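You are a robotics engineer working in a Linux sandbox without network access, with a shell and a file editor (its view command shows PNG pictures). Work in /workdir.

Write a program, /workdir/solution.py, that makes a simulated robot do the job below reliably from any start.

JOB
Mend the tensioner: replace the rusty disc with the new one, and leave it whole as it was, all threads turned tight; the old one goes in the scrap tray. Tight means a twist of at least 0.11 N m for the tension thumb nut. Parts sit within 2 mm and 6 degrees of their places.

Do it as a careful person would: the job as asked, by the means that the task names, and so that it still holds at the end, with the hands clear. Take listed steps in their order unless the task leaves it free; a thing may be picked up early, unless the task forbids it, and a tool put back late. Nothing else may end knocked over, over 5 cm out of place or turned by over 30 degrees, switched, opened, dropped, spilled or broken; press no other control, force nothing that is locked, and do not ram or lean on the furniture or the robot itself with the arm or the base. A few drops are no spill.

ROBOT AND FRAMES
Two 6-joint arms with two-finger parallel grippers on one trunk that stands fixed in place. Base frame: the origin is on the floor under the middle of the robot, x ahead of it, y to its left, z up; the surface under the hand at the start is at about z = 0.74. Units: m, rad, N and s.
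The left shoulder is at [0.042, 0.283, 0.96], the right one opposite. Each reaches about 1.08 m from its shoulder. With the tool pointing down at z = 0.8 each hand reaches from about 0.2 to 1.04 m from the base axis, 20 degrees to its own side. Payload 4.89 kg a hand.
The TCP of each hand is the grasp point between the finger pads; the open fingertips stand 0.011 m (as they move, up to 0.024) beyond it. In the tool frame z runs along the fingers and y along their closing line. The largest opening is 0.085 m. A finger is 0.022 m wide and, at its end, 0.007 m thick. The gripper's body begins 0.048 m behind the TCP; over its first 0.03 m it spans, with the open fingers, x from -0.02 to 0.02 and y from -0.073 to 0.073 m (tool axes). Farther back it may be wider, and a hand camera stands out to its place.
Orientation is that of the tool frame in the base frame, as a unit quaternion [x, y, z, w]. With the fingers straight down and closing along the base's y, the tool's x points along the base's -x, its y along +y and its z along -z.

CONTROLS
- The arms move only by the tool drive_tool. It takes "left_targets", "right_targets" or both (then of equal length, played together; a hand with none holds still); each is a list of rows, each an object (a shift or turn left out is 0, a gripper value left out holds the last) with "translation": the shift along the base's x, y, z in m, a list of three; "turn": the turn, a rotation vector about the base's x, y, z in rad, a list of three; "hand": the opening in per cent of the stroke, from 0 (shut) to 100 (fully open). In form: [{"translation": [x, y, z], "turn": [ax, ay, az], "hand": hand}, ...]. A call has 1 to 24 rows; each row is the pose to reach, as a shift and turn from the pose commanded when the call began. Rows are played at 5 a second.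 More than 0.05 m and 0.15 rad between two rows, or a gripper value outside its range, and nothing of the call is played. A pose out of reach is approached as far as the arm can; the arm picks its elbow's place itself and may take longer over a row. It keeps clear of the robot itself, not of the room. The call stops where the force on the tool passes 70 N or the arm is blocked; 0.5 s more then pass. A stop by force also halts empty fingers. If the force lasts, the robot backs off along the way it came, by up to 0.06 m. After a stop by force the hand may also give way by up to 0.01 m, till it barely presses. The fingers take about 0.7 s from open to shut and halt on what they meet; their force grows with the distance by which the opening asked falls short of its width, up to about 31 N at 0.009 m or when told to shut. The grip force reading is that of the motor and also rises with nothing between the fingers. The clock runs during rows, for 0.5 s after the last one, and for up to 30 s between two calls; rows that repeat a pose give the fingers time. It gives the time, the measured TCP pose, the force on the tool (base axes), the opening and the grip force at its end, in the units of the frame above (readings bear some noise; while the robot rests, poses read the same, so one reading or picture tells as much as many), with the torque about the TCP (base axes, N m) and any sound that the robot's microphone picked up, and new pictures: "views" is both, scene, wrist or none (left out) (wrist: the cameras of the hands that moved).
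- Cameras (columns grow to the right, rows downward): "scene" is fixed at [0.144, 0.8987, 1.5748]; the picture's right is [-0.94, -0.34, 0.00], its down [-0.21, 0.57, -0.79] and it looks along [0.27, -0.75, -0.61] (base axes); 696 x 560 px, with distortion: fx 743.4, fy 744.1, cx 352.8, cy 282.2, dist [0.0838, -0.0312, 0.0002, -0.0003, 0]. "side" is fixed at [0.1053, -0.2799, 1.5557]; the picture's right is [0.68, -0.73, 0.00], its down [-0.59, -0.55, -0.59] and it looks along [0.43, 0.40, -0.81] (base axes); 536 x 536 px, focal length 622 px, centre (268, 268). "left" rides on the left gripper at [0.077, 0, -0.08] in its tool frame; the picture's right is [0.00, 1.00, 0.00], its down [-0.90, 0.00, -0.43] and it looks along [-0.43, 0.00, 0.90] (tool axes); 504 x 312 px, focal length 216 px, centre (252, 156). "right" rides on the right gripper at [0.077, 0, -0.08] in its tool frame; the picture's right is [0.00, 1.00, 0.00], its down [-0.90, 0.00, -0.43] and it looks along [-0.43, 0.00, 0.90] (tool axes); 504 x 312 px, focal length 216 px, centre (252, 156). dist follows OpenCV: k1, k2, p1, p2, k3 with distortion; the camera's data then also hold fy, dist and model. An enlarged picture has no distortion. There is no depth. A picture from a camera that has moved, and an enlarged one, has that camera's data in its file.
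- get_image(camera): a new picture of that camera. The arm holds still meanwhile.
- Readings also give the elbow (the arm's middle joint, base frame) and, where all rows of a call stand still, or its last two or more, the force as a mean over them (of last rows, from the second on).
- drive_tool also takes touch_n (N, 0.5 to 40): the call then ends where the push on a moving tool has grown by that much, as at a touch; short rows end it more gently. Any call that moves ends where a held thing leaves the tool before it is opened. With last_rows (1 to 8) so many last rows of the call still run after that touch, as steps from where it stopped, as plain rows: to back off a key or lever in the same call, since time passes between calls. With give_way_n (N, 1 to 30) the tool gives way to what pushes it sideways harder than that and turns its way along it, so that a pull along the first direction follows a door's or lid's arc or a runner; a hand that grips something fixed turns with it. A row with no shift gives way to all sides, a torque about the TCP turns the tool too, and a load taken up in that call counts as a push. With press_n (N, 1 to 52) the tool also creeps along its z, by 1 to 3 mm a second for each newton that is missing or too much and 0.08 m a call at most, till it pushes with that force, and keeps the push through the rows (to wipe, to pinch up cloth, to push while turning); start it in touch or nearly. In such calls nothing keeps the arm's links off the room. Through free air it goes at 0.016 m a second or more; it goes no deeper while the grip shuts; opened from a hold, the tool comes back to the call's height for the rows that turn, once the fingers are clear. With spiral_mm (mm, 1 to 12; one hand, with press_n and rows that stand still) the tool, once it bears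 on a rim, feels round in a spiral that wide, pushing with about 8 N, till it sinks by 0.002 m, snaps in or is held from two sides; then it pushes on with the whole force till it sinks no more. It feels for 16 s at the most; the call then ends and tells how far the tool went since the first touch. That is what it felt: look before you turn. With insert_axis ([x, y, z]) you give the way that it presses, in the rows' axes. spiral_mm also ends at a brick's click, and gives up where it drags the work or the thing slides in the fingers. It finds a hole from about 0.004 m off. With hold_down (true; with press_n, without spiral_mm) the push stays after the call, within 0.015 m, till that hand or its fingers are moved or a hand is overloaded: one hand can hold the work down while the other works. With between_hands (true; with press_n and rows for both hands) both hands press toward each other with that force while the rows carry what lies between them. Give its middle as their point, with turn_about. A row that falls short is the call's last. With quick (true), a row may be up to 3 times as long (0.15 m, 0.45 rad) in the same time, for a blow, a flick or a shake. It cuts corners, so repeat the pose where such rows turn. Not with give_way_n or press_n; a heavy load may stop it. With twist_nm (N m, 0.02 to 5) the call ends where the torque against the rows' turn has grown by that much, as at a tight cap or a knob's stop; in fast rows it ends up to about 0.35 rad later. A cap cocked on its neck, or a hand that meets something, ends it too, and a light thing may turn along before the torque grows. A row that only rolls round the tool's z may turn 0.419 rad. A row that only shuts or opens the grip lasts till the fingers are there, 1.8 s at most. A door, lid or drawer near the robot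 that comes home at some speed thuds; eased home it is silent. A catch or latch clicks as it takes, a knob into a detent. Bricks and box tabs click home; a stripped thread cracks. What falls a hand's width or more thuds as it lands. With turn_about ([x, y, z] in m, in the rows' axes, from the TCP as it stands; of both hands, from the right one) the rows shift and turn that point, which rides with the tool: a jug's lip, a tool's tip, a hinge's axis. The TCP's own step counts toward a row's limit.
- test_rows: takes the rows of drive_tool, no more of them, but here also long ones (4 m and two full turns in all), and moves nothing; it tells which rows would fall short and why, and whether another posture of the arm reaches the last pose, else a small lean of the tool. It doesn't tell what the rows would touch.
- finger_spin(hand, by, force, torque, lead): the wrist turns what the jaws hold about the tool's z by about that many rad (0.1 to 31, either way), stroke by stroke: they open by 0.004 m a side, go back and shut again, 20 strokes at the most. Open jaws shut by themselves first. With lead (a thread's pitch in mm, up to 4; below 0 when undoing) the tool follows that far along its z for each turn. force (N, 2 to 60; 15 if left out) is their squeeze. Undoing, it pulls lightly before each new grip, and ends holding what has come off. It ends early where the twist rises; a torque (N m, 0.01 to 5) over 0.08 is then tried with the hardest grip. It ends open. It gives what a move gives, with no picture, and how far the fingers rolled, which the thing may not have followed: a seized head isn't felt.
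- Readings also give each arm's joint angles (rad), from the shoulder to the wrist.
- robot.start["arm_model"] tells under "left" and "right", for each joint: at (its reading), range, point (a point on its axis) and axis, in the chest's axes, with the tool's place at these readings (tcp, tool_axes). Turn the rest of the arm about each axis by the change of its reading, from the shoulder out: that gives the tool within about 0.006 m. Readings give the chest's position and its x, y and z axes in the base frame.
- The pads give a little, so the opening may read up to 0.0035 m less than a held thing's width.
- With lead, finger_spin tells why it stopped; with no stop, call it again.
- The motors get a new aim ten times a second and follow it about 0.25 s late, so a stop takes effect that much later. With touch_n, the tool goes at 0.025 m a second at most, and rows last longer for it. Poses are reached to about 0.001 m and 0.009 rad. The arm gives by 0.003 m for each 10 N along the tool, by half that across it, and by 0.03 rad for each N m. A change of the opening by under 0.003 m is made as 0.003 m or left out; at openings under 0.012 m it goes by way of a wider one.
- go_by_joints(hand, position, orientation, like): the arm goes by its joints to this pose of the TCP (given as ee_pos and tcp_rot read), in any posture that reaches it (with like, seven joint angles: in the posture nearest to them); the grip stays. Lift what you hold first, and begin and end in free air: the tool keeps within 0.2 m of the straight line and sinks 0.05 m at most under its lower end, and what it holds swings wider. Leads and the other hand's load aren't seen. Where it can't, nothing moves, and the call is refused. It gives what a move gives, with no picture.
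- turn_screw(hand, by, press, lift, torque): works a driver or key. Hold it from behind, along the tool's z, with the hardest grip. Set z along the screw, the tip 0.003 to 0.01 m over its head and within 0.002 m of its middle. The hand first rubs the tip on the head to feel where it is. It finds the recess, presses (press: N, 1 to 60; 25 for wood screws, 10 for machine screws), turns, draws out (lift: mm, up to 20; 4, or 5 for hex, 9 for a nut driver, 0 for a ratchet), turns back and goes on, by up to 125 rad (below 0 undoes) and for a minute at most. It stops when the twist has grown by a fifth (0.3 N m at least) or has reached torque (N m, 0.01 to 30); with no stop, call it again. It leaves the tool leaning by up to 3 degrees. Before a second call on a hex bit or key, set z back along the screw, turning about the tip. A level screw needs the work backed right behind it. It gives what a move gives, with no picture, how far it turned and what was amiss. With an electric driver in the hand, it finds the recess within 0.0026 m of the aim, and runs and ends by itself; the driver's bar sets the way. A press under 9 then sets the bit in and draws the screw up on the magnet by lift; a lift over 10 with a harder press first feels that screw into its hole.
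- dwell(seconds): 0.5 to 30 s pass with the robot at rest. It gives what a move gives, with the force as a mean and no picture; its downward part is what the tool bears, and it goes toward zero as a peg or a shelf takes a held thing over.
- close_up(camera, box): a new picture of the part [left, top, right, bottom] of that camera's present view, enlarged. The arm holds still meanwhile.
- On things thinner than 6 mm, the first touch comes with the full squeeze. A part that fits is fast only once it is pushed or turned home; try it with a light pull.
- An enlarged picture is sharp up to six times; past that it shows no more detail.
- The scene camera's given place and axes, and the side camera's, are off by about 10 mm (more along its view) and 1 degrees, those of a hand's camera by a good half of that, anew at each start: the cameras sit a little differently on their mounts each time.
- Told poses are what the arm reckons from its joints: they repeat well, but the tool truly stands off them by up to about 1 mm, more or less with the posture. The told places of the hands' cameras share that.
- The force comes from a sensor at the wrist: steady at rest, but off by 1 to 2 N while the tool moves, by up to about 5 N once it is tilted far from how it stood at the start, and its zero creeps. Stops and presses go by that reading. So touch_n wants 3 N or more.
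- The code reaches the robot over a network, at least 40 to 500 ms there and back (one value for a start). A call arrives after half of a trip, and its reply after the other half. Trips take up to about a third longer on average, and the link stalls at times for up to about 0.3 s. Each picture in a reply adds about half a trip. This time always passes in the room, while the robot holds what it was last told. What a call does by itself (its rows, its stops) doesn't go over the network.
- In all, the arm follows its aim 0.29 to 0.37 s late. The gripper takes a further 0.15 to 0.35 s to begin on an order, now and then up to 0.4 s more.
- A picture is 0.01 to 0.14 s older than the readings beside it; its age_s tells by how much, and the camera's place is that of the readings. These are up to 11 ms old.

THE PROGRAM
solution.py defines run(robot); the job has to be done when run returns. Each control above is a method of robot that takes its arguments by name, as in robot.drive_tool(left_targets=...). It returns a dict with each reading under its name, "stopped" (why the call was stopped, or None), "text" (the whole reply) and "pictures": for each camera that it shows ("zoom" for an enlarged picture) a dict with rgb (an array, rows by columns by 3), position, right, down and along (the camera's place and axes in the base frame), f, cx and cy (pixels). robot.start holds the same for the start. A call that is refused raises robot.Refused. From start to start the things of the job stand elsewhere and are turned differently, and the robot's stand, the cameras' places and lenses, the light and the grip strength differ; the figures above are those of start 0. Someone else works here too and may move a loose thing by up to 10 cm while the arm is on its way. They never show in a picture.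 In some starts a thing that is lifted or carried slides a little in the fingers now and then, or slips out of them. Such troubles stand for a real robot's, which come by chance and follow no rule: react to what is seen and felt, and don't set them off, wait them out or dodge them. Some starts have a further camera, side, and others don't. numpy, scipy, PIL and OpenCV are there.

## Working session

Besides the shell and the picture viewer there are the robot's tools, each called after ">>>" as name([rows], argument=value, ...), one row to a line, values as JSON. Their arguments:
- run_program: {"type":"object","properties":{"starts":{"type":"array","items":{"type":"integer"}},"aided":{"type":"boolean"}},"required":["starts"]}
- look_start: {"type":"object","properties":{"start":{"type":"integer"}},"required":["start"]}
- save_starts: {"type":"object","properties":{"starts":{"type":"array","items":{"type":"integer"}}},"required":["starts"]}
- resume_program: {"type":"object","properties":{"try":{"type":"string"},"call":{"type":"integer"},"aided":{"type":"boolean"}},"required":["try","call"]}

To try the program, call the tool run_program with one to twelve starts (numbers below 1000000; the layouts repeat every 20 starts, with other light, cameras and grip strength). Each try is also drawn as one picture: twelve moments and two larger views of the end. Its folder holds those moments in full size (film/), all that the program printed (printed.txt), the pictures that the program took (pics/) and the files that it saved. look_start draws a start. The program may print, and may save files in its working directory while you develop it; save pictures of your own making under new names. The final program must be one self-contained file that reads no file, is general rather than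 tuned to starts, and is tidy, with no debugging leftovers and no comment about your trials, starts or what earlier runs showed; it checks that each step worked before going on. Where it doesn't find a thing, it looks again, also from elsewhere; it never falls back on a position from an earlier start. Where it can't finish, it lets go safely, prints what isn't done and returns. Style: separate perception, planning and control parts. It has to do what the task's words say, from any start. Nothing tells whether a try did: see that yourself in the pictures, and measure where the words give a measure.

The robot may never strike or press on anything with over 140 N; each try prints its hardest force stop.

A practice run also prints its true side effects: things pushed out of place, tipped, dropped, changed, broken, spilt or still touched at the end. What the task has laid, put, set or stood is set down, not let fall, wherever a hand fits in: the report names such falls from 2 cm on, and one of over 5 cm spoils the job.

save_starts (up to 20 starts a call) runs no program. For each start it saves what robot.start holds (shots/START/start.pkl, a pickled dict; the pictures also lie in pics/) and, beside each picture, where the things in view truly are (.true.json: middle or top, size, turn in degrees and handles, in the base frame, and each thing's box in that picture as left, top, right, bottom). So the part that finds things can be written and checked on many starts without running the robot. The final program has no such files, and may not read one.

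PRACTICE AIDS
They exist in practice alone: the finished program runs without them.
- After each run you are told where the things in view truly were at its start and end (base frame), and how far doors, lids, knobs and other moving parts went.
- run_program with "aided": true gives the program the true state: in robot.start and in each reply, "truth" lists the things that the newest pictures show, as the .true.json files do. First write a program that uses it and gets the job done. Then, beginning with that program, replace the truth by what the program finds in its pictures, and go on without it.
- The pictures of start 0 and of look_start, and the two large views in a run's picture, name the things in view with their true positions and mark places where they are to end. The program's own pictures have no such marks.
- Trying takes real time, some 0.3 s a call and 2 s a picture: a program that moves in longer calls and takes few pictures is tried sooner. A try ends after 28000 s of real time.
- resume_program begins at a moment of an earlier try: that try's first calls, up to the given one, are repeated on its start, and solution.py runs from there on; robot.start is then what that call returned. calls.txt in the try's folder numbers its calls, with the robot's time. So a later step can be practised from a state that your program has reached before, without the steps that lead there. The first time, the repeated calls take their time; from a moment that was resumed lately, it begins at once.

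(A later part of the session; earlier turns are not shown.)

```bash
cd /workdir; mkdir -p dev; cat > dev/mont.py <<'E'
import sys,cv2,numpy as np
def mont(ims,cols,w=None):
    if w: ims=[cv2.resize(i,(w,int(i.shape[0]*w/i.shape[1])),interpolation=cv2.INTER_AREA if w<i.shape[1] else cv2.INTER_CUBIC) for i in ims]
    H=max(i.shape[0] for i in ims);W=max(i.shape[1] for i in ims)
    rows=(len(ims)+cols-1)//cols
    o=np.zeros((rows*H,cols*W,3),np.uint8)
    for k,i in enumerate(ims): o[k//cols*H:k//cols*H+i.shape[0],k%cols*W:k%cols*W+i.shape[1]]=i
    return o
if __name__=='__main__':
    out,cols,w=sys.argv[1],int(sys.argv[2]),int(sys.argv[3])
    ims=[]
    for f in sys.argv[4:]:
        i=cv2.imread(f)
        if w: i=cv2.resize(i,(w,int(i.shape[0]*w/i.shape[1])),interpolation=cv2.INTER_AREA)
        cv2.putText(i,f[-28:],(3,12),0,0.4,(0,255,255),1); ims.append(i)
    cv2.imwrite(out,mont(ims,cols))
E
python3 dev/mont.py dev/m1.png 4 480 $(for s in 0 1 2 3 4 5 6 7 8 9 10 11; do echo shots/$s/pics/000_scene.png; done)
```

```text
(no output)
```

View /workdir/dev/m1.png

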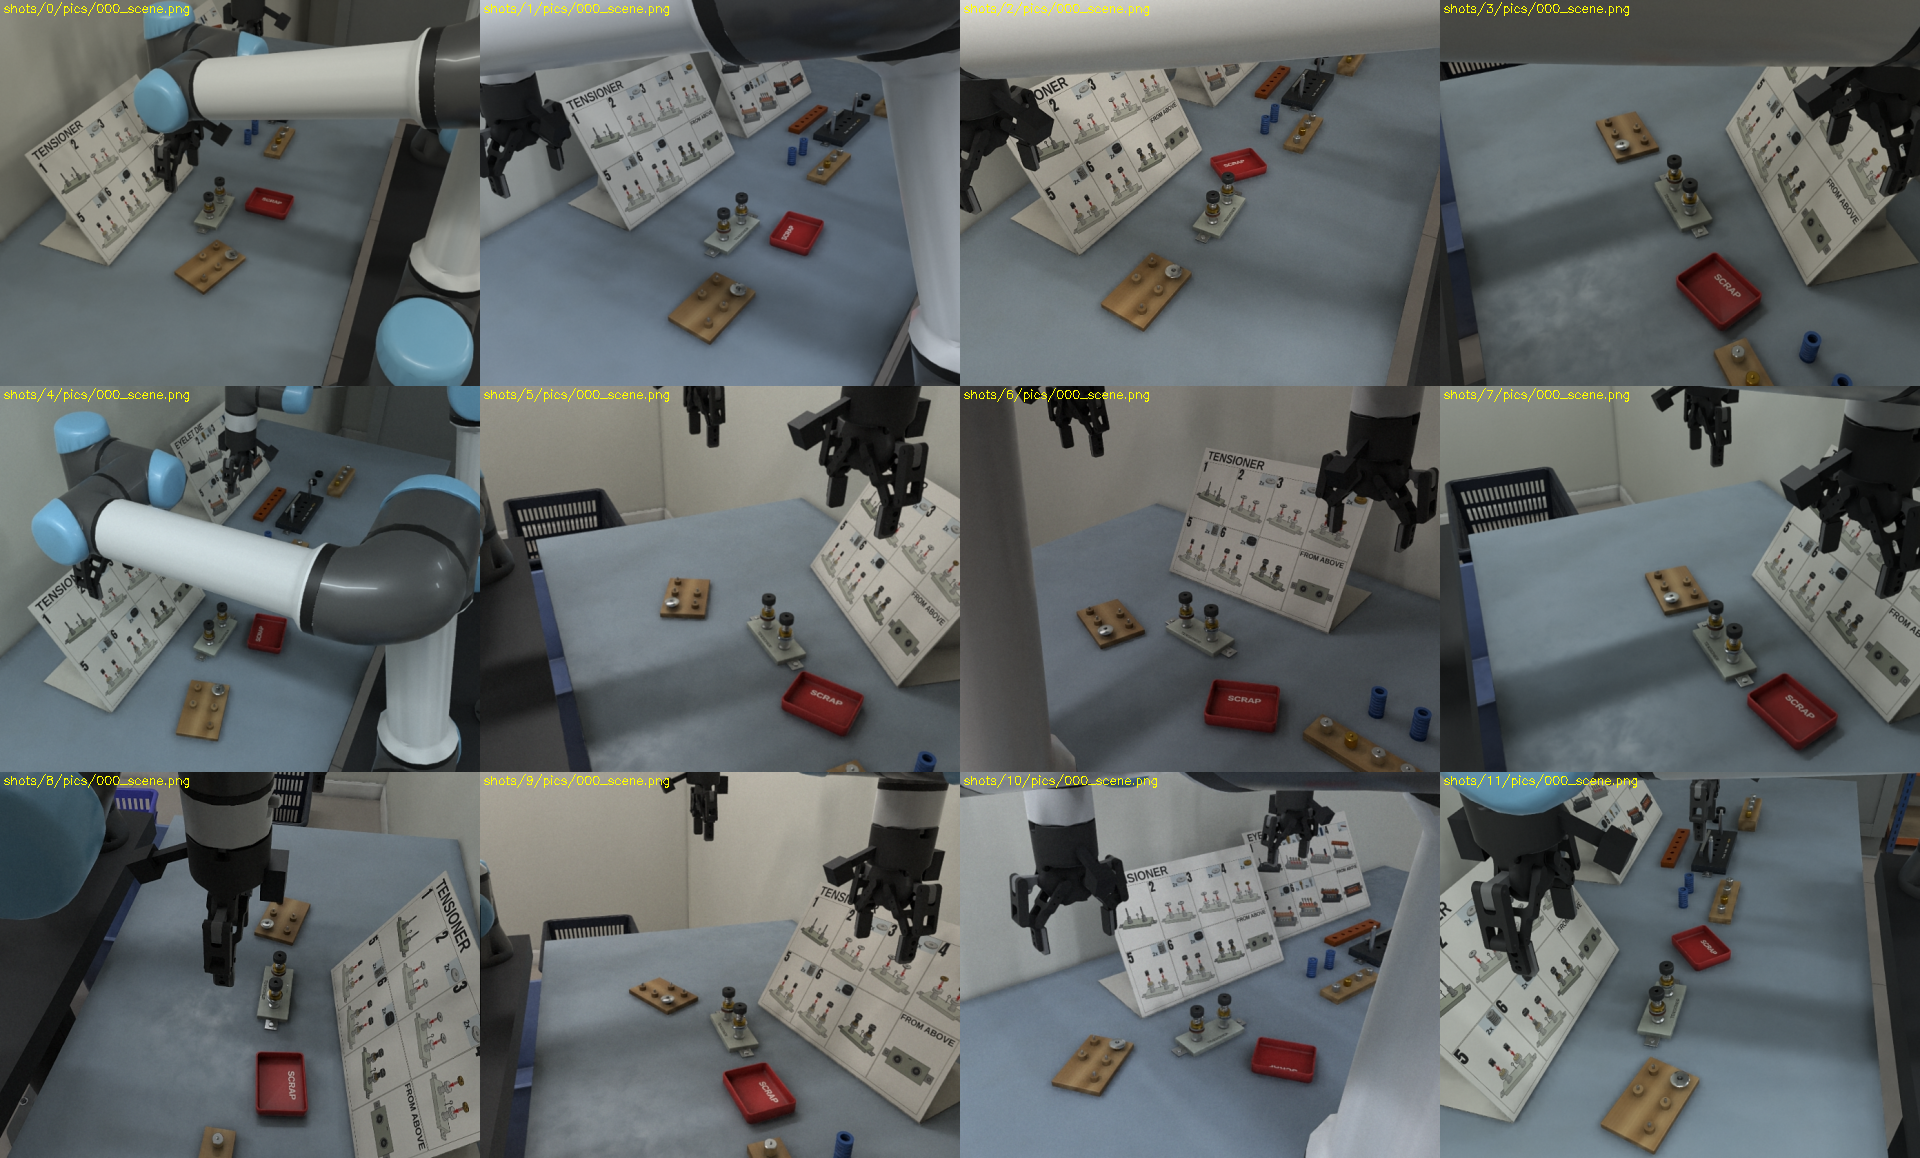

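```bash
cd /workdir; cat > solution.py <<'E'
import numpy as np, os
from scipy.spatial.transform import Rotation as Rot
DOWN=Rot.from_quat([0,1,0,0])
class A:
    def __init__(s,robot,hand):
        s.r=robot;s.h=hand;s.last=robot.start
        s.p=np.array(robot.start[hand+'_ee_pos']);s.R=Rot.from_quat(robot.start[hand+'_tcp_rot'])
    def go(s,p,R=None,hand=None,step=0.04,**kw):
        R=s.R if R is None else R
        d=np.array(p)-s.p; w=(R*s.R.inv()).as_rotvec()
        n=int(max(1,np.ceil(np.linalg.norm(d)/step),np.ceil(np.linalg.norm(w)/0.14)))
        rows=[dict(translation=list(d*k/n),turn=list(w*k/n)) for k in range(1,n+1)]
        if hand is not None:
            for r in rows:r['hand']=hand
        s.last=s.r.drive_tool(**{s.h+'_targets':rows},**kw); s.p=np.array(p,float);s.R=R
        print(s.last['text'])
        return s.last
def run(robot):
    print(os.getcwd(),os.listdir('.'))
    r=robot.close_up(camera='side',box=[280,0,536,256]); print(r['text']); print({k:v for k,v in r['pictures']['zoom'].items() if k!='rgb'})
    a=A(robot,'left'); b=A(robot,'right')
    b.go([0.45,-0.4,1.1])
    robot.close_up(camera='side',box=[280,0,536,256])
    robot.close_up(camera='scene',box=[30,100,330,400])
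    robot.close_up(camera='scene',box=[260,240,370,350])
    robot.close_up(camera='side',box=[300,250,400,350])
    a.go([0.565,0.014,0.9],DOWN)
    robot.get_image(camera='left')
    r=robot.close_up(camera='left',box=[140,80,300,240]);print(r['text']); print({k:v for k,v in r['pictures']['zoom'].items() if k!='rgb'})
    a.go([0.50,0.014,0.80],Rot.from_rotvec([0,-0.4,0])*DOWN)
    robot.get_image(camera='left')
    robot.close_up(camera='left',box=[200,110,304,214])
    a.go([0.50,0.014,0.9],DOWN)
    a.go([0.496,0.164,0.85],DOWN)
    robot.get_image(camera='left')
    robot.close_up(camera='left',box=[150,50,350,250])
    a.go([0.458,0.129,0.80],DOWN)
    robot.get_image(camera='left')
    robot.close_up(camera='left',box=[200,150,304,254])
E
```

```text
(no output)
```

>>> run_program(starts=[0], aided=true)

```text
start 0: the program ran to its end; ended at 11 s after 19 calls; force stops 0; side effects: none; picture: runs/002_start0/film.png
truly, at the start (base frame, m): disc middle [0.458, 0.129, 0.764], turned -110.0 degrees; disc middle [0.565, 0.014, 0.783], turned -90.0 degrees; release washer middle [0.565, 0.014, 0.788], turned -90.0 degrees; tension spring middle [0.565, 0.014, 0.8], turned -90.0 degrees; disc middle [0.565, -0.054, 0.778], turned -90.0 degrees; disc middle [0.565, -0.054, 0.783], turned -90.0 degrees; release washer middle [0.565, -0.054, 0.788], turned -90.0 degrees; tension spring middle [0.565, -0.054, 0.8], turned -90.0 degrees; tension thumb nut middle [0.565, 0.014, 0.816], turned -90.0 degrees; tension thumb nut middle [0.565, -0.054, 0.816], turned -90.0 degrees; rusty disc middle [0.565, 0.014, 0.778], turned -90.0 degrees; scrap tray top [0.442, -0.093, 0.744], turned 179.0 degrees; peg block middle [0.496, 0.164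, 0.755], turned -110.0 degrees; scrap tray middle [0.442, -0.093, 0.751], turned 179.0 degrees; eyelet anvil middle [0.51, -0.335, 0.76], turned -90.0 degrees; die spring middle [0.605, -0.365, 0.762], turned -90.0 degrees
truly, at the end (base frame, m): disc middle [0.458, 0.129, 0.764], turned -110.0 degrees; disc middle [0.565, 0.014, 0.783], turned -90.0 degrees; release washer middle [0.565, 0.014, 0.788], turned -90.0 degrees; tension spring middle [0.565, 0.014, 0.8], turned -90.0 degrees; disc middle [0.565, -0.054, 0.778], turned -90.0 degrees; disc middle [0.565, -0.054, 0.783], turned -90.0 degrees; release washer middle [0.565, -0.054, 0.788], turned -90.0 degrees; tension spring middle [0.565, -0.054, 0.8], turned -90.0 degrees; tension thumb nut middle [0.565, 0.014, 0.816], turned -90.0 degrees; tension thumb nut middle [0.565, -0.054, 0.816], turned -90.0 degrees; rusty disc middle [0.565, 0.014, 0.778], turned -90.0 degrees; scrap tray top [0.442, -0.093, 0.744], turned 179.0 degrees; peg block middle [0.496, 0.164, 0.755], turned -110.0 degrees; scrap tray middle [0.442, -0.093, 0.751], turned 179.0 degrees; eyelet anvil middle [0.51, -0.415, 0.76], turned -90.0 degrees; hook anvil middle [0.51, -0.375, 0.76], turned -90.0 degrees
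, 1.3661]
left joints allow a turn about the tool's z of: [3.491, -2.443]
chest position: [-0.0001, 0.0001, 0.9601]
chest axes: [[1.0, 0.0, 0.0], [0.0, 1.0, 0.0], [0.0, 0.0, 1.0]]
t: 7.8
left_ee_pos: [0.5, 0.014, 0.9001]
left_tcp_rot: [0.001, 1.0, 0.002, 0.002]
left_force: [-0.2, 0.4, -0.5]
left_torque: [-0.06, -0.02, 0.0]
left_gripper_width: 0.0852
left_finger_force: 0.0
left_joint angles: [0.522, 0.374, 0.0, 1.773, 2.149, 1.576, 0.52]
left_elbow: [0.1909, 0.3372, 1.3561]
right_ee_pos: [0.4501, -0.3998, 1.0999]
right_tcp_rot: [0.0, 1.0, 0.0, 0.001]
right_force: [-0.2, -0.4, -0.3]
right_torque: [0.06, -0.02, -0.01]
right_gripper_width: 0.0852
right_finger_force: 0.1
right_joint angles: [-0.298, -0.298, 0.0, 1.932, 1.635, 1.571, -0.298]
right_elbow: [-0.0569, -0.377, 1.3661]
left joints allow a turn about the tool's z of: [3.491, -2.443]
chest position: [-0.0001, 0.0001, 0.9601]
chest axes: [[1.0, 0.0, 0.0], [0.0, 1.0, 0.0], [0.0, 0.0, 1.0]]
t: 9.3
left_ee_pos: [0.4957, 0.1638, 0.8498]
left_tcp_rot: [0.001, 1.0, 0.0, 0.0]
left_force: [-0.3, 0.3, -0.1]
left_torque: [-0.03, -0.04, 0.01]
left_gripper_width: 0.0852
left_finger_force: 0.0
left_joint angles: [0.264, 0.265, 0.0, 2.096, 2.36, 1.571, 0.262]
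left_elbow: [0.1649, 0.3839, 1.3699]
right_ee_pos: [0.4501, -0.3998, 1.0999]
right_tcp_rot: [0.0, 1.0, 0.0, 0.001]
right_force: [0.0, 0.0, 0.2]
right_torque: [0.0, 0.01, -0.01]
right_gripper_width: 0.0852
right_finger_force: 0.1
right_joint angles: [-0.3, -0.297, 0.0, 1.932, 1.635, 1.569, -0.3]
right_elbow: [-0.0569, -0.377, 1.3661]
left joints allow a turn about the tool's z of: [3.316, -2.793]
chest position: [-0.0001, 0.0001, 0.9601]
chest axes: [[1.0, 0.0001, 0.0], [-0.0001, 1.0, 0.0], [0.0, 0.0, 1.0]]
t: 10.6
left_ee_pos: [0.4575, 0.1293, 0.8005]
left_tcp_rot: [0.001, 1.0, 0.003, 0.0]
left_force: [0.0, 0.1, -0.4]
left_torque: [-0.01, 0.02, 0.0]
left_gripper_width: 0.0852
left_finger_force: 0.2
left_joint angles: [0.36, 0.347, 0.0, 2.166, 2.512, 1.578, 0.358]
left_elbow: [0.1929, 0.3631, 1.3601]
right_ee_pos: [0.4501, -0.3998, 1.0999]
right_tcp_rot: [0.0, 1.0, 0.0, 0.001]
right_force: [-0.3, 0.1, 0.0]
right_torque: [-0.01, -0.04, 0.0]
right_gripper_width: 0.0852
right_finger_force: 0.1
right_joint angles: [-0.3, -0.297, 0.0, 1.932, 1.635, 1.571, -0.298]
right_elbow: [-0.0569, -0.377, 1.3661]
left joints allow a turn about the tool's z of: [3.316, -2.618]
chest position: [-0.0001, 0.0001, 0.9601]
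chest axes: [[1.0, 0.0, 0.0], [0.0, 1.0, 0.0], [0.0, 0.0, 1.0]]
```

```bash
cd /workdir; ls runs/002_start0 runs/002_start0/*/; head -c 5000 runs/002_start0/printed.txt; cat runs/002_start0/calls.txt | cut -c1-200
```

```text
runs/002_start0:
calls.txt
film
film.png
pics
printed.txt
solution.py

runs/002_start0/film/:
00_0s.png
01_0s.png
02_0s.png
03_6s.png
04_6s.png
05_6s.png
06_6s.png
07_6s.png
08_6s.png
09_11s.png
10_11s.png
11_11s.png

runs/002_start0/pics/:
000_left.json
000_left.png
000_right.json
000_right.png
000_scene.json
000_scene.png
000_side.json
000_side.png
001_zoom.json
001_zoom.png
003_zoom.json
003_zoom.png
004_zoom.json
004_zoom.png
005_zoom.json
005_zoom.png
006_zoom.json
006_zoom.png
008_left.json
008_left.png
009_zoom.json
009_zoom.png
012_left.json
012_left.png
013_zoom.json
013_zoom.png
016_left.json
016_left.png
017_zoom.json
017_zoom.png
019_left.json
019_left.png
020_zoom.json
020_zoom.png
/workdir/runs/002_start0 ['.link', 'solution.py', 'printed.txt', 'pics']
2.09 times; it has an f, cx and cy of its own
{'position': array([ 0.1053, -0.2799,  1.5557]), 'right': array([ 0.6813, -0.732 ,  0.    ]), 'down': array([-0.5931, -0.552 , -0.5861]), 'along': array([ 0.429 ,  0.3993, -0.8102]), 'f': 1303.5, 'cx': -25.1, 'cy': 561.1, 'age_s': 0.044}
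t: 2.2
left_ee_pos: [0.5134, 0.2252, 1.0389]
left_tcp_rot: [0.0, 1.0, 0.0, -0.001]
left_force: [-0.1, 0.4, -0.2]
left_torque: [-0.06, -0.01, 0.0]
left_gripper_width: 0.0852
left_finger_force: 0.1
left_joint angles: [0.131, -0.007, 0.0, 1.847, 1.838, 1.571, 0.131]
left_elbow: [0.056, 0.4131, 1.385]
right_ee_pos: [0.4497, -0.4, 1.0999]
right_tcp_rot: [0.0, 1.0, 0.002, 0.001]
right_force: [0.2, 0.0, -0.5]
right_torque: [0.01, 0.03, -0.01]
right_gripper_width: 0.0852
right_finger_force: 0.1
right_joint angles: [-0.302, -0.3, 0.0, 1.932, 1.635, 1.566, -0.302]
right_elbow: [-0.0578, -0.3762, 1.366]
right joints allow a turn about the tool's z of: [3.316, -2.618]
chest position: [-0.0001, 0.0001, 0.9601]
chest axes: [[1.0, -0.0001, 0.0], [0.0001, 1.0, 0.0], [0.0, 0.0, 1.0]]
t: 4.8
left_ee_pos: [0.5646, 0.0139, 0.9001]
left_tcp_rot: [0.0, 1.0, 0.002, -0.001]
left_force: [-0.4, -0.1, 0.2]
left_torque: [0.0, -0.06, 0.0]
left_gripper_width: 0.0852
left_finger_force: 0.0
left_joint angles: [0.469, 0.476, 0.0, 1.616, 2.087, 1.573, 0.471]
left_elbow: [0.2301, 0.326, 1.338]
right_ee_pos: [0.45, -0.3999, 1.0999]
right_tcp_rot: [0.0, 1.0, 0.0, 0.001]
right_force: [-0.2, -0.2, -0.3]
right_torque: [0.04, -0.03, 0.0]
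right_gripper_width: 0.0852
right_finger_force: 0.2
right_joint angles: [-0.298, -0.297, 0.0, 1.932, 1.635, 1.571, -0.298]
right_elbow: [-0.0569, -0.377, 1.3661]
left joints allow a turn about the tool's z of: [3.491, -2.443]
chest position: [-0.0001, -0.0, 0.9601]
chest axes: [[1.0, -0.0001, 0.0], [0.0001, 1.0, 0.0], [0.0, 0.0, 1.0]]
1.95 times; it has an f, cx and cy of its own
{'position': array([0.4886, 0.0139, 0.9803]), 'right': array([7.0e-04, 1.0e+00, 1.2e-03]), 'down': array([ 0.9032, -0.0011,  0.4294]), 'along': array([ 4.294e-01,  8.000e-04, -9.032e-01]), 'f': 420.4, 'cx': 314.4, 'cy': 148.2, 'age_s': 0.027}
t: 6.3
left_ee_pos: [0.4997, 0.0143, 0.7998]
left_tcp_rot: [-0.001, 0.98, 0.0, 0.199]
left_force: [0.1, 0.0, -0.8]
left_torque: [0.0, -0.04, 0.0]
left_gripper_width: 0.0852
left_finger_force: 0.1
left_joint angles: [0.611, 0.538, 0.0, 2.058, 2.93, 1.796, 0.574]
left_elbow: [0.234, 0.289, 1.325]
right_ee_pos: [0.4501, -0.3997, 1.0999]
right_tcp_rot: [0.0, 1.0, 0.0, 0.0]
right_force: [-0.2, -0.1, -0.1]
right_torque: [0.03, -0.02, 0.0]
right_gripper_width: 0.0852
right_finger_force: 0.0
right_joint angles: [-0.298, -0.297, 0.0, 1.932, 1.634, 1.571, -0.298]
right_elbow: [-0.0569, -0.377, 1.3661]
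left joints allow a turn about the tool's z of: [3.491, -2.443]
chest position: [-0.0001, 0.0001, 0.9601]
chest axes: [[1.0, 0.0, 0.0], [0.0, 1.0, 0.0], [0.0, 0.0, 1.0]]
t: 7.8
left_ee_pos: [0.5, 0.014, 0.9001]
left_tcp_rot: [0.001, 1.0, 0.002, 0.002]
left_force: [-0.2, 0.4, -0.5]
left_torque: [-0.06, -0.02, 0.0]
left_gripper_width: 0.0852
left_finger_force: 0.0
left_joint angles: [0.522, 0.374, 0.0, 1.773, 2.149, 1.576, 0.52]
left_elbow: [0.1909, 0.3372, 1.3561]
right_ee_pos: [0.4501, -0.3998, 1.0999]
right_tcp_rot: [0.0, 1.0, 0.0, 0.001]
right_force: [-0.2, -0.4, -0.3]
right_torque: [0.06, -0.02, -0.01]
right_gripper_width: 0.0852
right_finger_force: 0.1
right_joint angles: [-0.298, -0.298, 0.0, 1.932, 1.635, 1.571, -0.298]
right_elbow: [-0.0569, -0.377, 1.3661]
left joints allow a turn about the tool's z of: [3.491, -2.443]
chest position: [-0.0001, 0.0001, 0.9601]
chest axes: [[1.0, 0.0, 0.0], [0.0, 1.0, 0.0], [0.0, 0.0, 1.0]]
t: 9.3
left_ee_pos: [0.4957, 0.1638, 0.8498]
left_tcp_rot: [0.001, 1.0, 0.0, 0.0]
left_force: [-0.3, 0.3, -0.1]
left_torque: [-0.03, -0.04, 0.01]
left_gripper_width: 0.0852
left_finger_force: 0.0
left_joint angles: [0.264, 0.265, 0.0, 2.096, 2.36, 1.571, 0.262]
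left_elbow: [0.1649, 0.3839, 1.3699]
right_ee_pos: [0.4501, -0.3998, 1.0999]
right_tcp_rot: [0.0, 1.0, 0.0, 0.001]
right_force: [0.0, 0.0, 0.2]
right_torque: [0.0, 0.01, -0.01]
right_gripper_width: 0.0852
right_finger_force: 0.1
right_joint angles: [-0.3, -0.297, 0.0, 1.932, 1.635, 1.569, -0.3]
right_elbow: [-0.0569, -0.377, 1.3661]
left joints allow a turn about the tool's z of: [3.316, -2.793]
chest position: [-0.0001, 0.0001, 0.9601]
chest axes: [[1.0, 0.0001, 0.0], [-0.0001, 1.0, 0.0], [0.0, 0.0, 1.0]]
t: 10.6
left_ee_pos: [0.4575, 0.1293, 0.8005]
left_tcp_rot: [0.001, 1.0, 0.003, 0.0]
left_force: [0.0, 0.1, -0.4]
left_torque: [-0.01, 0.02, 0.0]
left_gripper_width: 0.0852
left_finger_force: 0.2
left_joint angles: [0.36, 0.347, 0.0, 2.166, 2.512, 1.578, 0.358]
left_elbow: [0.1929, 0.3631, 1.3601]
right_ee_pos: [0.4501, -0.3998, 1.0999]
right_tcp_rot: [0.0, 1.0, 0.0, 0.001]
right_force: [-0.3, 0.1, 0.0]
right_torque: [-0.01, -0.04, 0.0]
right_gripper_width: 0.0852
right_finger_1 0.1 s close_up
2 2.2 s drive_tool
3 2.3 s close_up
4 2.4 s close_up
5 2.5 s close_up
6 2.6 s close_up
7 4.8 s drive_tool
8 4.8 s get_image
9 4.9 s close_up
10 6.3 s drive_tool
11 6.3 s get_image
12 6.5 s close_up
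13 7.8 s drive_tool
14 9.3 s drive_tool
15 9.3 s get_image
16 9.4 s close_up
17 10.6 s drive_tool
18 10.7 s get_image
19 10.8 s close_up
```

```bash
cd /workdir/runs/002_start0/pics; python3 ../../../dev/mont.py ../../../dev/m1.png 2 0 003_zoom.png 004_zoom.png 005_zoom.png 006_zoom.png;  python3 ../../../dev/mont.py ../../../dev/m2.png 2 0 008_left.png 009_zoom.png 012_left.png 013_zoom.png 016_left.png 017_zoom.png 019_left.png 020_zoom.png
```

```text
(no output)
```

View /workdir/dev/m1.png

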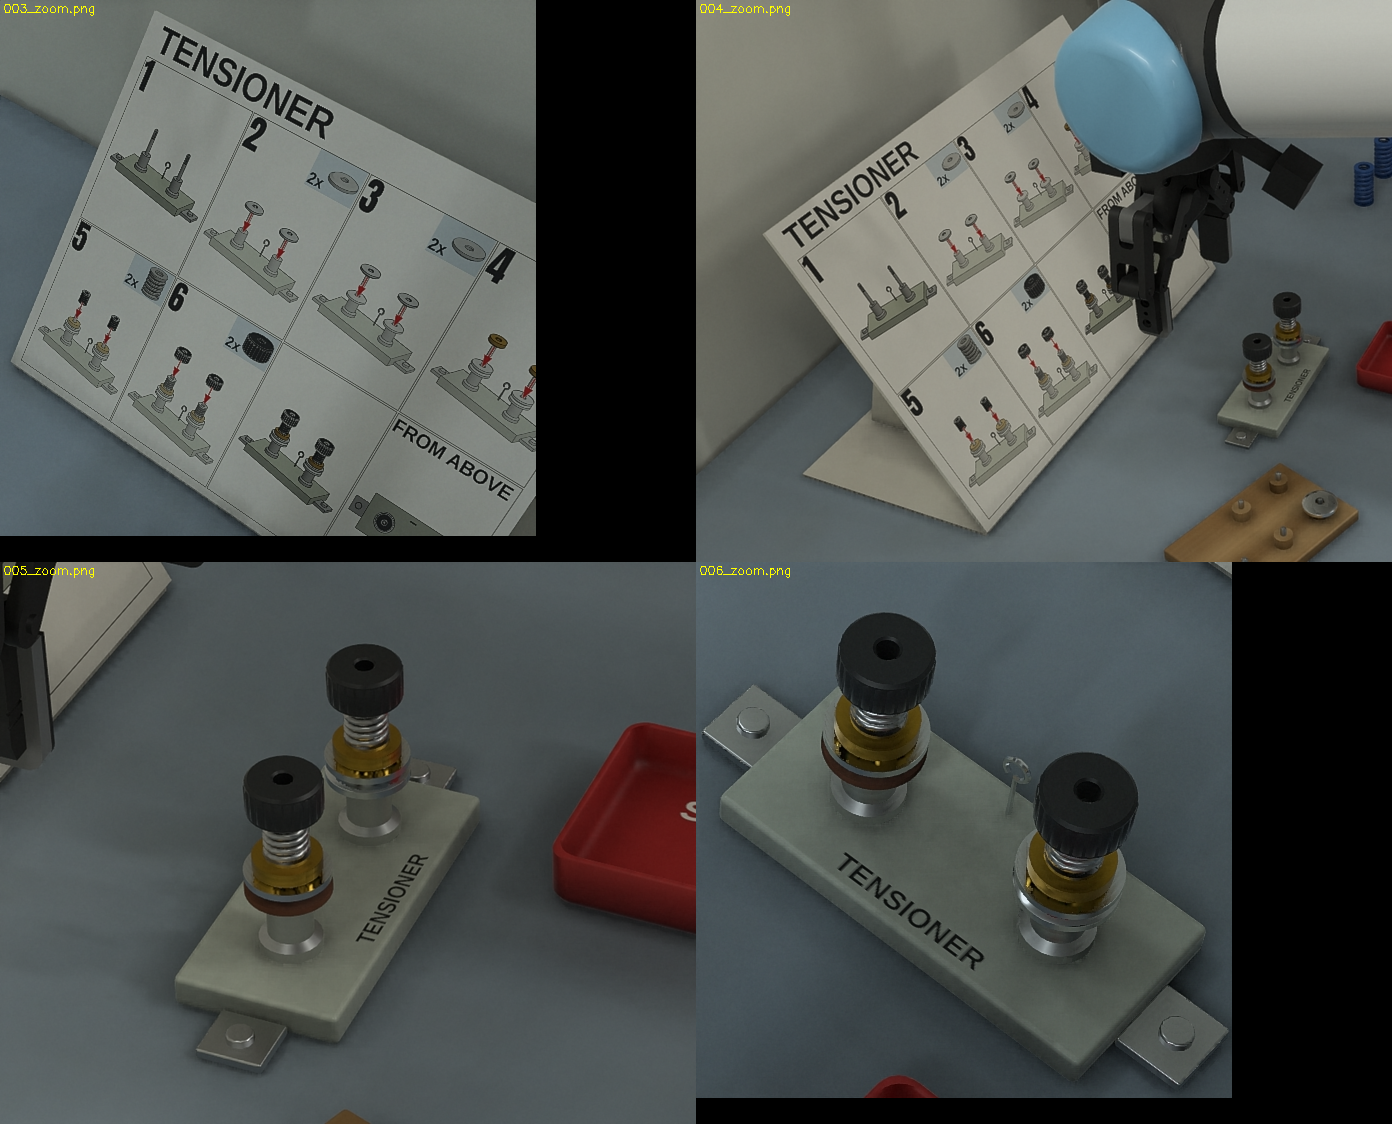

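View /workdir/dev/m2.png

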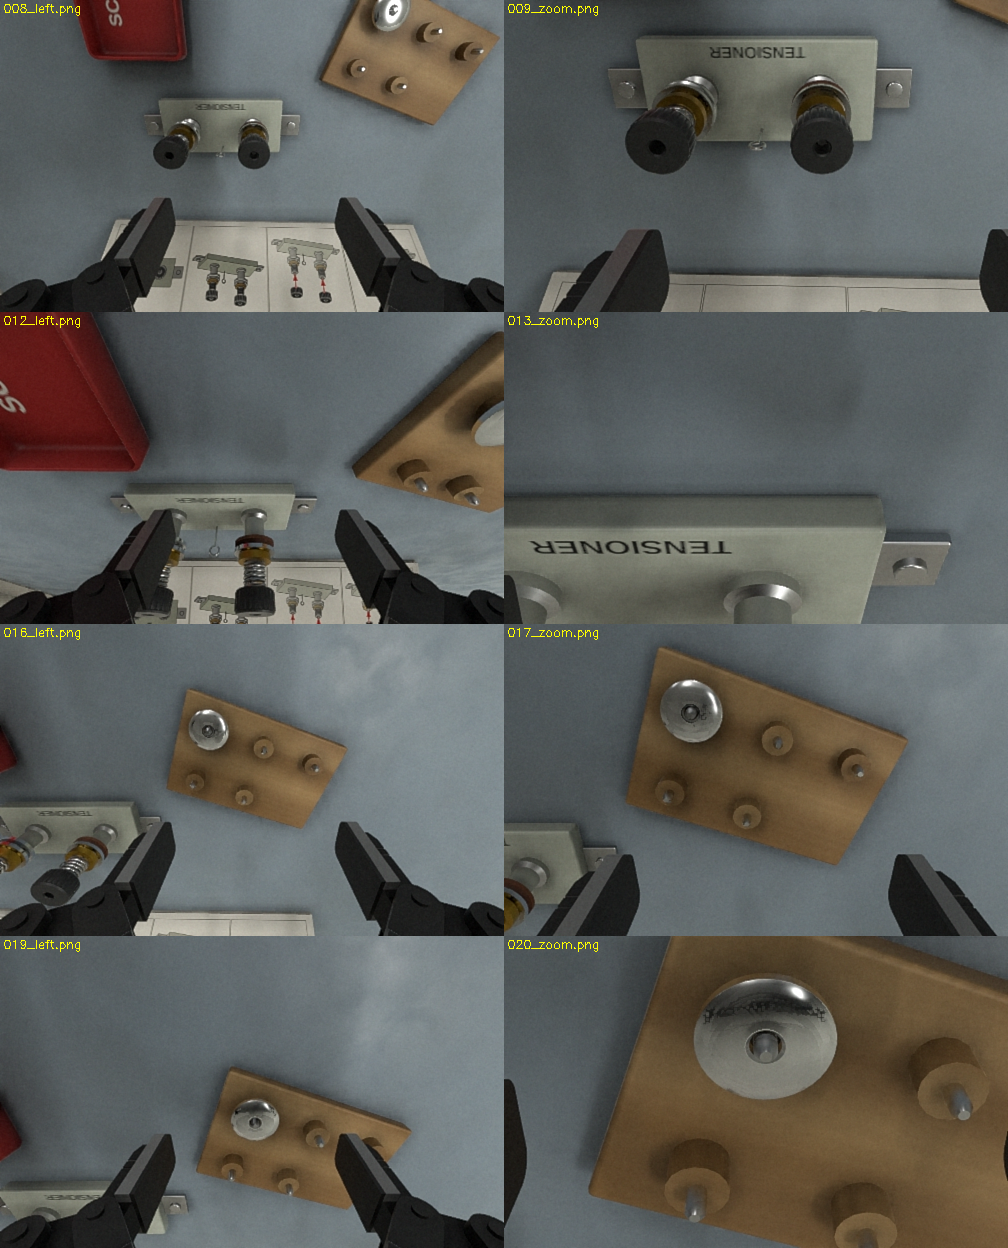

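```bash
cd /workdir; cat > dev/lib.py <<'E'
import numpy as np, os, pickle
from scipy.spatial.transform import Rotation as Rot
DOWN=Rot.from_quat([0,1,0,0])
np.set_printoptions(precision=4,suppress=True,linewidth=200)
def yawR(a): return Rot.from_rotvec([0,0,a])*DOWN
def pct(w): return float(np.clip(w/0.085*100,0,100))
class A:
    def __init__(s,robot,hand):
        s.r=robot;s.h=hand;s.last=robot.start;s.sync()
    def sync(s):
        s.p=np.array(s.last[s.h+'_ee_pos']);s.R=Rot.from_quat(s.last[s.h+'_tcp_rot'])
    def show(s,tag=''):
        l=s.last;h=s.h
        extra=[x for x in l['text'].split('\n') if not x.startswith(('left_','right_','chest','t:','left joints','right joints'))]
        R=Rot.from_quat(l[h+'_tcp_rot'])*DOWN.inv()
        print(tag,'t',l['t'],l[h+'_ee_pos'],'rv',R.as_rotvec().round(3),'F',l[h+'_force'],'T',l[h+'_torque'],'w',l[h+'_gripper_width'],'ff',l[h+'_finger_force'],'stop',l['stopped'],extra)
    def truth(s,*names):
        for t in s.last.get('truth',[]):
            if 'centre' in t and any(n in t['name'] for n in names): print('    ',t['name'],t['centre'],t['yaw'],t['tilt'],t['foot_top_z'])
    def go(s,p,R=None,w=None,step=0.04,hold=0,tag='go',**kw):
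        R=s.R if R is None else R
        d=np.array(p)-s.p; v=(R*s.R.inv()).as_rotvec()
        n=int(min(24-hold,max(1,np.ceil(np.linalg.norm(d)/step),np.ceil(np.linalg.norm(v)/0.14))))
        rows=[dict(translation=list(d*k/n),turn=list(v*k/n)) for k in list(range(1,n+1))+[n]*hold]
        if w is not None:
            for r in rows:r['hand']=pct(w)
        s.last=s.r.drive_tool(**{s.h+'_targets':rows},**kw); s.p=np.array(p,float);s.R=R
        if s.last['stopped'] or 'press_n' in kw: s.sync()
        s.show(tag)
        return s.last
    def grip(s,w):
        s.last=s.r.drive_tool(**{s.h+'_targets':[dict(hand=pct(w))]}); s.show('grip')
    def dwell(s,t=0.5):
        s.last=s.r.dwell(seconds=t); s.show('dwell')
    def spin(s,**kw):
        s.last=s.r.finger_spin(hand=s.h,**kw); s.sync(); s.show('spin')
    def zoom(s,P,half,cam=None):
        cam=cam or s.h
        if cam in('left','right'):
            R=Rot.from_quat(s.last[cam+'_tcp_rot']).as_matrix(); pos=np.array(s.last[cam+'_ee_pos'])+R@[0.077,0,-0.08]
            c=dict(position=pos,right=R@[0,1,0],down=R@[-0.903,0,-0.43],along=R@[-0.43,0,0.903],f=215.6,cx=252,cy=156); W,H=504,312
        else:
            c=s.r.start['pictures'][cam] if cam in s.r.start.get('pictures',{}) else s.cams[cam]; H,W=c['rgb'].shape[:2]
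        d=np.array(P)-c['position']; z=d@c['along']; u=c['cx']+c['f']*(d@c['right'])/z; v=c['cy']+c['f']*(d@c['down'])/z
        hh=max(half*c['f']/z,H/12); hw=hh*W/H
        u=np.clip(u,hw,W-hw); v=np.clip(v,hh,H-hh)
        r=s.r.close_up(camera=cam,box=[int(u-hw),int(v-hh),int(u+hw),int(v+hh)])
        if 'truth' in r: s.last['truth']=r['truth']
        return r
E
cat > solution.py <<'E'
import sys; sys.path.insert(0,'/workdir/dev')
from lib import *
def run(robot):
    a=A(robot,'left'); b=A(robot,'right')
    b.go([0.45,-0.4,1.1])
    a.go([0.45,0.03,0.80],DOWN,w=0.03)
    for w in (0.03,0.016,0.045):
        a.grip(w); a.go([0.45,0.03,0.77]); a.go([0.45,0.03,0.755],step=0.001,touch_n=3); a.dwell(); a.go([0.45,0.03,0.775])
    a.go([0.45,0.03,0.88])
    P=np.array([0.565,0.014,0.816])
    a.go(P+[0,0,0.05],w=0.04,hold=2)
    a.zoom(P,0.03)
    a.go([P[0],P[1],0.810+0.0235],hold=2)
    a.zoom(P,0.03);a.zoom(P,0.03,'side')
    a.spin(by=-6.28,lead=-1,force=20)
    a.zoom(P,0.03);a.truth('nut','spring')
    for k in range(4):
        a.spin(by=-25,lead=-1,force=20)
        a.zoom(P,0.03);a.truth('nut','spring')
        if a.last['left_gripper_width']<0.028: break
    a.zoom(P,0.03,'side')
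E
```

```text
(no output)
```

>>> run_program(starts=[0], aided=true)

```text
start 0: the program ran to its end; ended at 231 s after 32 calls; force stops 0; side effects: tension knob0 is still touched; picture: runs/003_start0/film.png
truly, at the start (base frame, m): disc middle [0.458, 0.129, 0.764], turned -110.0 degrees; disc middle [0.565, 0.014, 0.783], turned -90.0 degrees; release washer middle [0.565, 0.014, 0.788], turned -90.0 degrees; tension spring middle [0.565, 0.014, 0.8], turned -90.0 degrees; disc middle [0.565, -0.054, 0.778], turned -90.0 degrees; disc middle [0.565, -0.054, 0.783], turned -90.0 degrees; release washer middle [0.565, -0.054, 0.788], turned -90.0 degrees; tension spring middle [0.565, -0.054, 0.8], turned -90.0 degrees; tension thumb nut middle [0.565, 0.014, 0.816], turned -90.0 degrees; tension thumb nut middle [0.565, -0.054, 0.816], turned -90.0 degrees; rusty disc middle [0.565, 0.014, 0.778], turned -90.0 degrees; scrap tray top [0.442, -0.093, 0.744], turned 179.0 degrees; peg block middle [0.496, 0.164, 0.755], turned -110.0 degrees; scrap tray middle [0.442, -0.093, 0.751], turned 179.0 degrees; eyelet anvil middle [0.51, -0.335, 0.76], turned -90.0 degrees; die spring middle [0.605, -0.365, 0.762], turned -90.0 degrees
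truly, at the end (base frame, m): disc middle [0.458, 0.129, 0.764], turned -110.0 degrees; disc middle [0.565, 0.014, 0.783], turned -90.0 degrees; release washer middle [0.565, 0.014, 0.788], turned -90.0 degrees; tension spring middle [0.565, 0.014, 0.8], turned -90.0 degrees; disc middle [0.565, -0.054, 0.778], turned -90.0 degrees; disc middle [0.565, -0.054, 0.783], turned -90.0 degrees; release washer middle [0.565, -0.054, 0.788], turned -90.0 degrees; tension spring middle [0.565, -0.054, 0.8], turned -90.0 degrees; tension thumb nut middle [0.565, 0.014, 0.827], turned 30.0 degrees; tension thumb nut middle [0.565, -0.054, 0.816], turned -90.0 degrees; rusty disc middle [0.565, 0.014, 0.778], turned -90.0 degrees; scrap tray top [0.442, -0.093, 0.744], turned 179.0 degrees; scrap tray middle [0.442, -0.093, 0.751], turned 179.0 degrees; peg block middle [0.496, 0.164, 0.755], turned -110.0 degrees; leaflet middle [0.803, 0.031, 0.873], turned -92.0 degrees; eyelet anvil middle [0.51, -0.415, 0.76], turned -90.0 degrees
ot"]
dwell t 23.8 [0.45, 0.0301, 0.7614] rv [-0.002  0.002  0.002] F [0.1, 0.1, 0.3] T [0.01, 0.03, 0.02] w 0.0452 ff 0.4 stop None []
go t 24.7 [0.4499, 0.0302, 0.7747] rv [-0.002  0.002  0.002] F [-0.5, 0.2, -0.7] T [-0.02, -0.07, 0.0] w 0.0452 ff 0.0 stop None []
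go t 26.0 [0.4497, 0.0299, 0.8801] rv [ 0.    -0.002  0.002] F [0.4, 0.3, -0.2] T [-0.04, 0.06, 0.0] w 0.0452 ff 0.2 stop None []
go t 27.8 [0.5648, 0.0142, 0.8655] rv [ 0.002 -0.002  0.002] F [-0.2, 0.3, -0.1] T [-0.05, -0.03, 0.01] w 0.04 ff 0.1 stop None []
go t 29.1 [0.5649, 0.0138, 0.8334] rv [ 0.002 -0.002  0.002] F [-0.6, 0.2, 0.3] T [-0.04, -0.07, 0.01] w 0.04 ff 0.0 stop None []
spin t 67.8 [0.5648, 0.0144, 0.8348] rv [ 0.008 -0.006 -0.006] F [-0.1, 0.4, -0.3] T [-0.06, -0.01, 0.01] w 0.0388 ff 0.1 stop None ['fingers rolled: -6.283', 'strokes: 4']
     tension spring [0.565, 0.014, 0.8] -90.0 0 [0.791, 0.809]
     tension spring [0.565, -0.054, 0.8] -90.0 0 [0.791, 0.809]
     tension thumb nut [0.565, 0.014, 0.817] -91.0 0 [0.81, 0.824]
     tension thumb nut [0.565, -0.054, 0.816] -90.0 0 [0.809, 0.823]
spin t 135.7 [0.5654, 0.0145, 0.8379] rv [0.012 0.007 2.083] F [-0.6, 0.2, 0.1] T [-0.02, -0.09, -0.01] w 0.0388 ff 0.0 stop None ['fingers rolled: -14.661', 'strokes: 6']
     tension spring [0.565, 0.014, 0.8] -90.0 0 [0.791, 0.809]
     tension spring [0.565, -0.054, 0.8] -90.0 0 [0.791, 0.809]
     tension thumb nut [0.565, 0.014, 0.819] 30.0 0 [0.812, 0.826]
     tension thumb nut [0.565, -0.054, 0.816] -90.0 0 [0.809, 0.823]
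spin t 198.6 [0.5652, 0.014, 0.8409] rv [-0.    -0.002  2.262] F [-0.6, 0.0, -0.2] T [-0.01, -0.09, -0.02] w 0.0388 ff 0.1 stop None ['fingers rolled: -12.741', 'strokes: 5']
     tension spring [0.565, 0.014, 0.8] -90.0 0 [0.791, 0.809]
     tension spring [0.565, -0.054, 0.8] -90.0 0 [0.791, 0.809]
     tension thumb nut [0.565, 0.014, 0.821] 39.0 0 [0.814, 0.828]
     tension thumb nut [0.565, -0.054, 0.816] -90.0 0 [0.809, 0.823]
spin t 230.7 [0.565, 0.0142, 0.8471] rv [ 0.002 -0.     2.084] F [-0.8, 0.2, -0.6] T [-0.03, -0.13, -0.01] w 0.026 ff 31.0 stop it has come off its thread and is still held ['fingers rolled: -6.109', 'strokes: 3', 'stopped: it has come off its thread and is still held']
     tension spring [0.565, 0.014, 0.8] -90.0 0 [0.791, 0.809]
     tension spring [0.565, -0.054, 0.8] -90.0 0 [0.791, 0.809]
     tension thumb nut [0.565, 0.014, 0.827] 30.0 0 [0.82, 0.834]
     tension thumb nut [0.565, -0.054, 0.816] -90.0 0 [0.809, 0.823]
```

```bash
cd /workdir/runs/003_start0; head -22 printed.txt; cat calls.txt | tr '\n' ';'; cd pics; python3 ../../../dev/mont.py ../../../dev/m1.png 3 0 *zoom.png
```

```text
go t 2.1 [0.4497, -0.3993, 1.1006] rv [ 0.004 -0.004  0.   ] F [-0.4, 0.0, -0.7] T [0.0, -0.05, -0.02] w 0.0852 ff 0.1 stop None []
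go t 4.4 [0.449, 0.0298, 0.7998] rv [0.002 0.004 0.002] F [-0.4, 0.1, -0.3] T [-0.04, -0.05, 0.02] w 0.03 ff 0.0 stop None []
grip t 5.3 [0.4493, 0.03, 0.7999] rv [-0.002  0.002  0.002] F [-0.4, 0.5, 0.0] T [-0.08, -0.06, 0.01] w 0.03 ff 0.2 stop None []
go t 6.2 [0.4497, 0.0299, 0.7706] rv [-0.002  0.004  0.002] F [0.1, 0.4, 0.1] T [-0.07, 0.01, 0.02] w 0.03 ff 0.0 stop None []
go t 9.0 [0.4501, 0.0298, 0.7631] rv [-0.002  0.002  0.002] F [-0.5, 0.5, -0.2] T [-0.06, -0.07, 0.01] w 0.03 ff 0.1 stop stopped in row 11 (left hand): the force on the tool changed by as much as was asked; the commanded pose now lies on the row's line, as far along as the tool got ["stopped in row 11 (left hand): the force on the tool changed by as much as was asked; the commanded pose now lies on the row's line, as far along as the tool got"]
dwell t 10.0 [0.4501, 0.0298, 0.7631] rv [-0.002  0.002  0.002] F [-0.5, 0.6, -0.2] T [-0.07, -0.04, 0.02] w 0.03 ff 0.1 stop None []
go t 10.9 [0.4498, 0.0309, 0.775] rv [-0.002  0.002  0.002] F [0.3, 0.5, -0.5] T [-0.08, 0.04, -0.01] w 0.03 ff 0.0 stop None []
grip t 12.2 [0.4498, 0.0308, 0.7751] rv [-0.002  0.002  0.002] F [0.2, 0.5, -0.3] T [-0.07, 0.02, 0.0] w 0.016 ff 0.1 stop None []
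go t 13.2 [0.4496, 0.0307, 0.7699] rv [-0.002  0.002  0.002] F [-0.2, 0.2, -0.3] T [-0.02, -0.04, 0.01] w 0.016 ff 0.2 stop None []
go t 15.6 [0.4499, 0.0303, 0.7639] rv [-0.002  0.002  0.002] F [-0.2, -0.1, 0.2] T [0.0, -0.02, 0.01] w 0.016 ff 0.1 stop stopped in row 9 (left hand): the force on the tool changed by as much as was asked; the commanded pose now lies on the row's line, as far along as the tool got ["stopped in row 9 (left hand): the force on the tool changed by as much as was asked; the commanded pose now lies on the row's line, as far along as the tool got"]
dwell t 16.6 [0.4499, 0.0303, 0.7639] rv [-0.002  0.002  0.002] F [-0.3, 0.0, 0.2] T [-0.01, -0.05, 0.0] w 0.016 ff 0.1 stop None []
go t 17.5 [0.4497, 0.0304, 0.7743] rv [-0.002  0.002  0.002] F [-0.5, 0.2, -0.5] T [-0.02, -0.07, 0.0] w 0.016 ff 0.1 stop None []
grip t 18.8 [0.4497, 0.0304, 0.7743] rv [-0.002  0.002  0.002] F [-0.2, 0.2, -0.8] T [-0.03, -0.03, -0.01] w 0.0452 ff 0.0 stop None []
go t 19.7 [0.4497, 0.0306, 0.7704] rv [-0.002  0.002  0.002] F [-0.3, 0.2, -0.2] T [-0.02, -0.04, -0.01] w 0.0452 ff 0.1 stop None []
go t 22.8 [0.45, 0.0302, 0.7613] rv [-0.002  0.002  0.002] F [0.4, 0.4, 0.7] T [-0.02, 0.02, 0.0] w 0.0452 ff 0.2 stop stopped in row 12 (left hand): the force on the tool changed by as much as was asked; the commanded pose now lies on the row's line, as far along as the tool got ["stopped in row 12 (left hand): the force on the tool changed by as much as was asked; the commanded pose now lies on the row's line, as far along as the tool got"]
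dwell t 23.8 [0.45, 0.0301, 0.7614] rv [-0.002  0.002  0.002] F [0.1, 0.1, 0.3] T [0.01, 0.03, 0.02] w 0.0452 ff 0.4 stop None []
go t 24.7 [0.4499, 0.0302, 0.7747] rv [-0.002  0.002  0.002] F [-0.5, 0.2, -0.7] T [-0.02, -0.07, 0.0] w 0.0452 ff 0.0 stop None []
go t 26.0 [0.4497, 0.0299, 0.8801] rv [ 0.    -0.002  0.002] F [0.4, 0.3, -0.2] T [-0.04, 0.06, 0.0] w 0.0452 ff 0.2 stop None []
go t 27.8 [0.5648, 0.0142, 0.8655] rv [ 0.002 -0.002  0.002] F [-0.2, 0.3, -0.1] T [-0.05, -0.03, 0.01] w 0.04 ff 0.1 stop None []
go t 29.1 [0.5649, 0.0138, 0.8334] rv [ 0.002 -0.002  0.002] F [-0.6, 0.2, 0.3] T [-0.04, -0.07, 0.01] w 0.04 ff 0.0 stop None []
spin t 67.8 [0.5648, 0.0144, 0.8348] rv [ 0.008 -0.006 -0.006] F [-0.1, 0.4, -0.3] T [-0.06, -0.01, 0.01] w 0.0388 ff 0.1 stop None ['fingers rolled: -6.283', 'strokes: 4']
     tension spring [0.565, 0.014, 0.8] -90.0 0 [0.791, 0.809]
1 2.1 s drive_tool;2 4.4 s drive_tool;3 5.3 s drive_tool;4 6.2 s drive_tool;5 9.0 s drive_tool;6 10.0 s dwell;7 10.9 s drive_tool;8 12.2 s drive_tool;9 13.2 s drive_tool;10 15.6 s drive_tool;11 16.6 s dwell;12 17.5 s drive_tool;13 18.8 s drive_tool;14 19.7 s drive_tool;15 22.8 s drive_tool;16 23.8 s dwell;17 24.7 s drive_tool;18 26.0 s drive_tool;19 27.8 s drive_tool;20 27.8 s close_up;21 29.1 s drive_tool;22 29.2 s close_up;23 29.3 s close_up;24 67.8 s finger_spin;25 67.9 s close_up;26 135.7 s finger_spin;27 135.8 s close_up;28 198.6 s finger_spin;29 198.7 s close_up;30 230.7 s finger_spin;31 230.7 s close_up;32 230.8 s close_up;
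```

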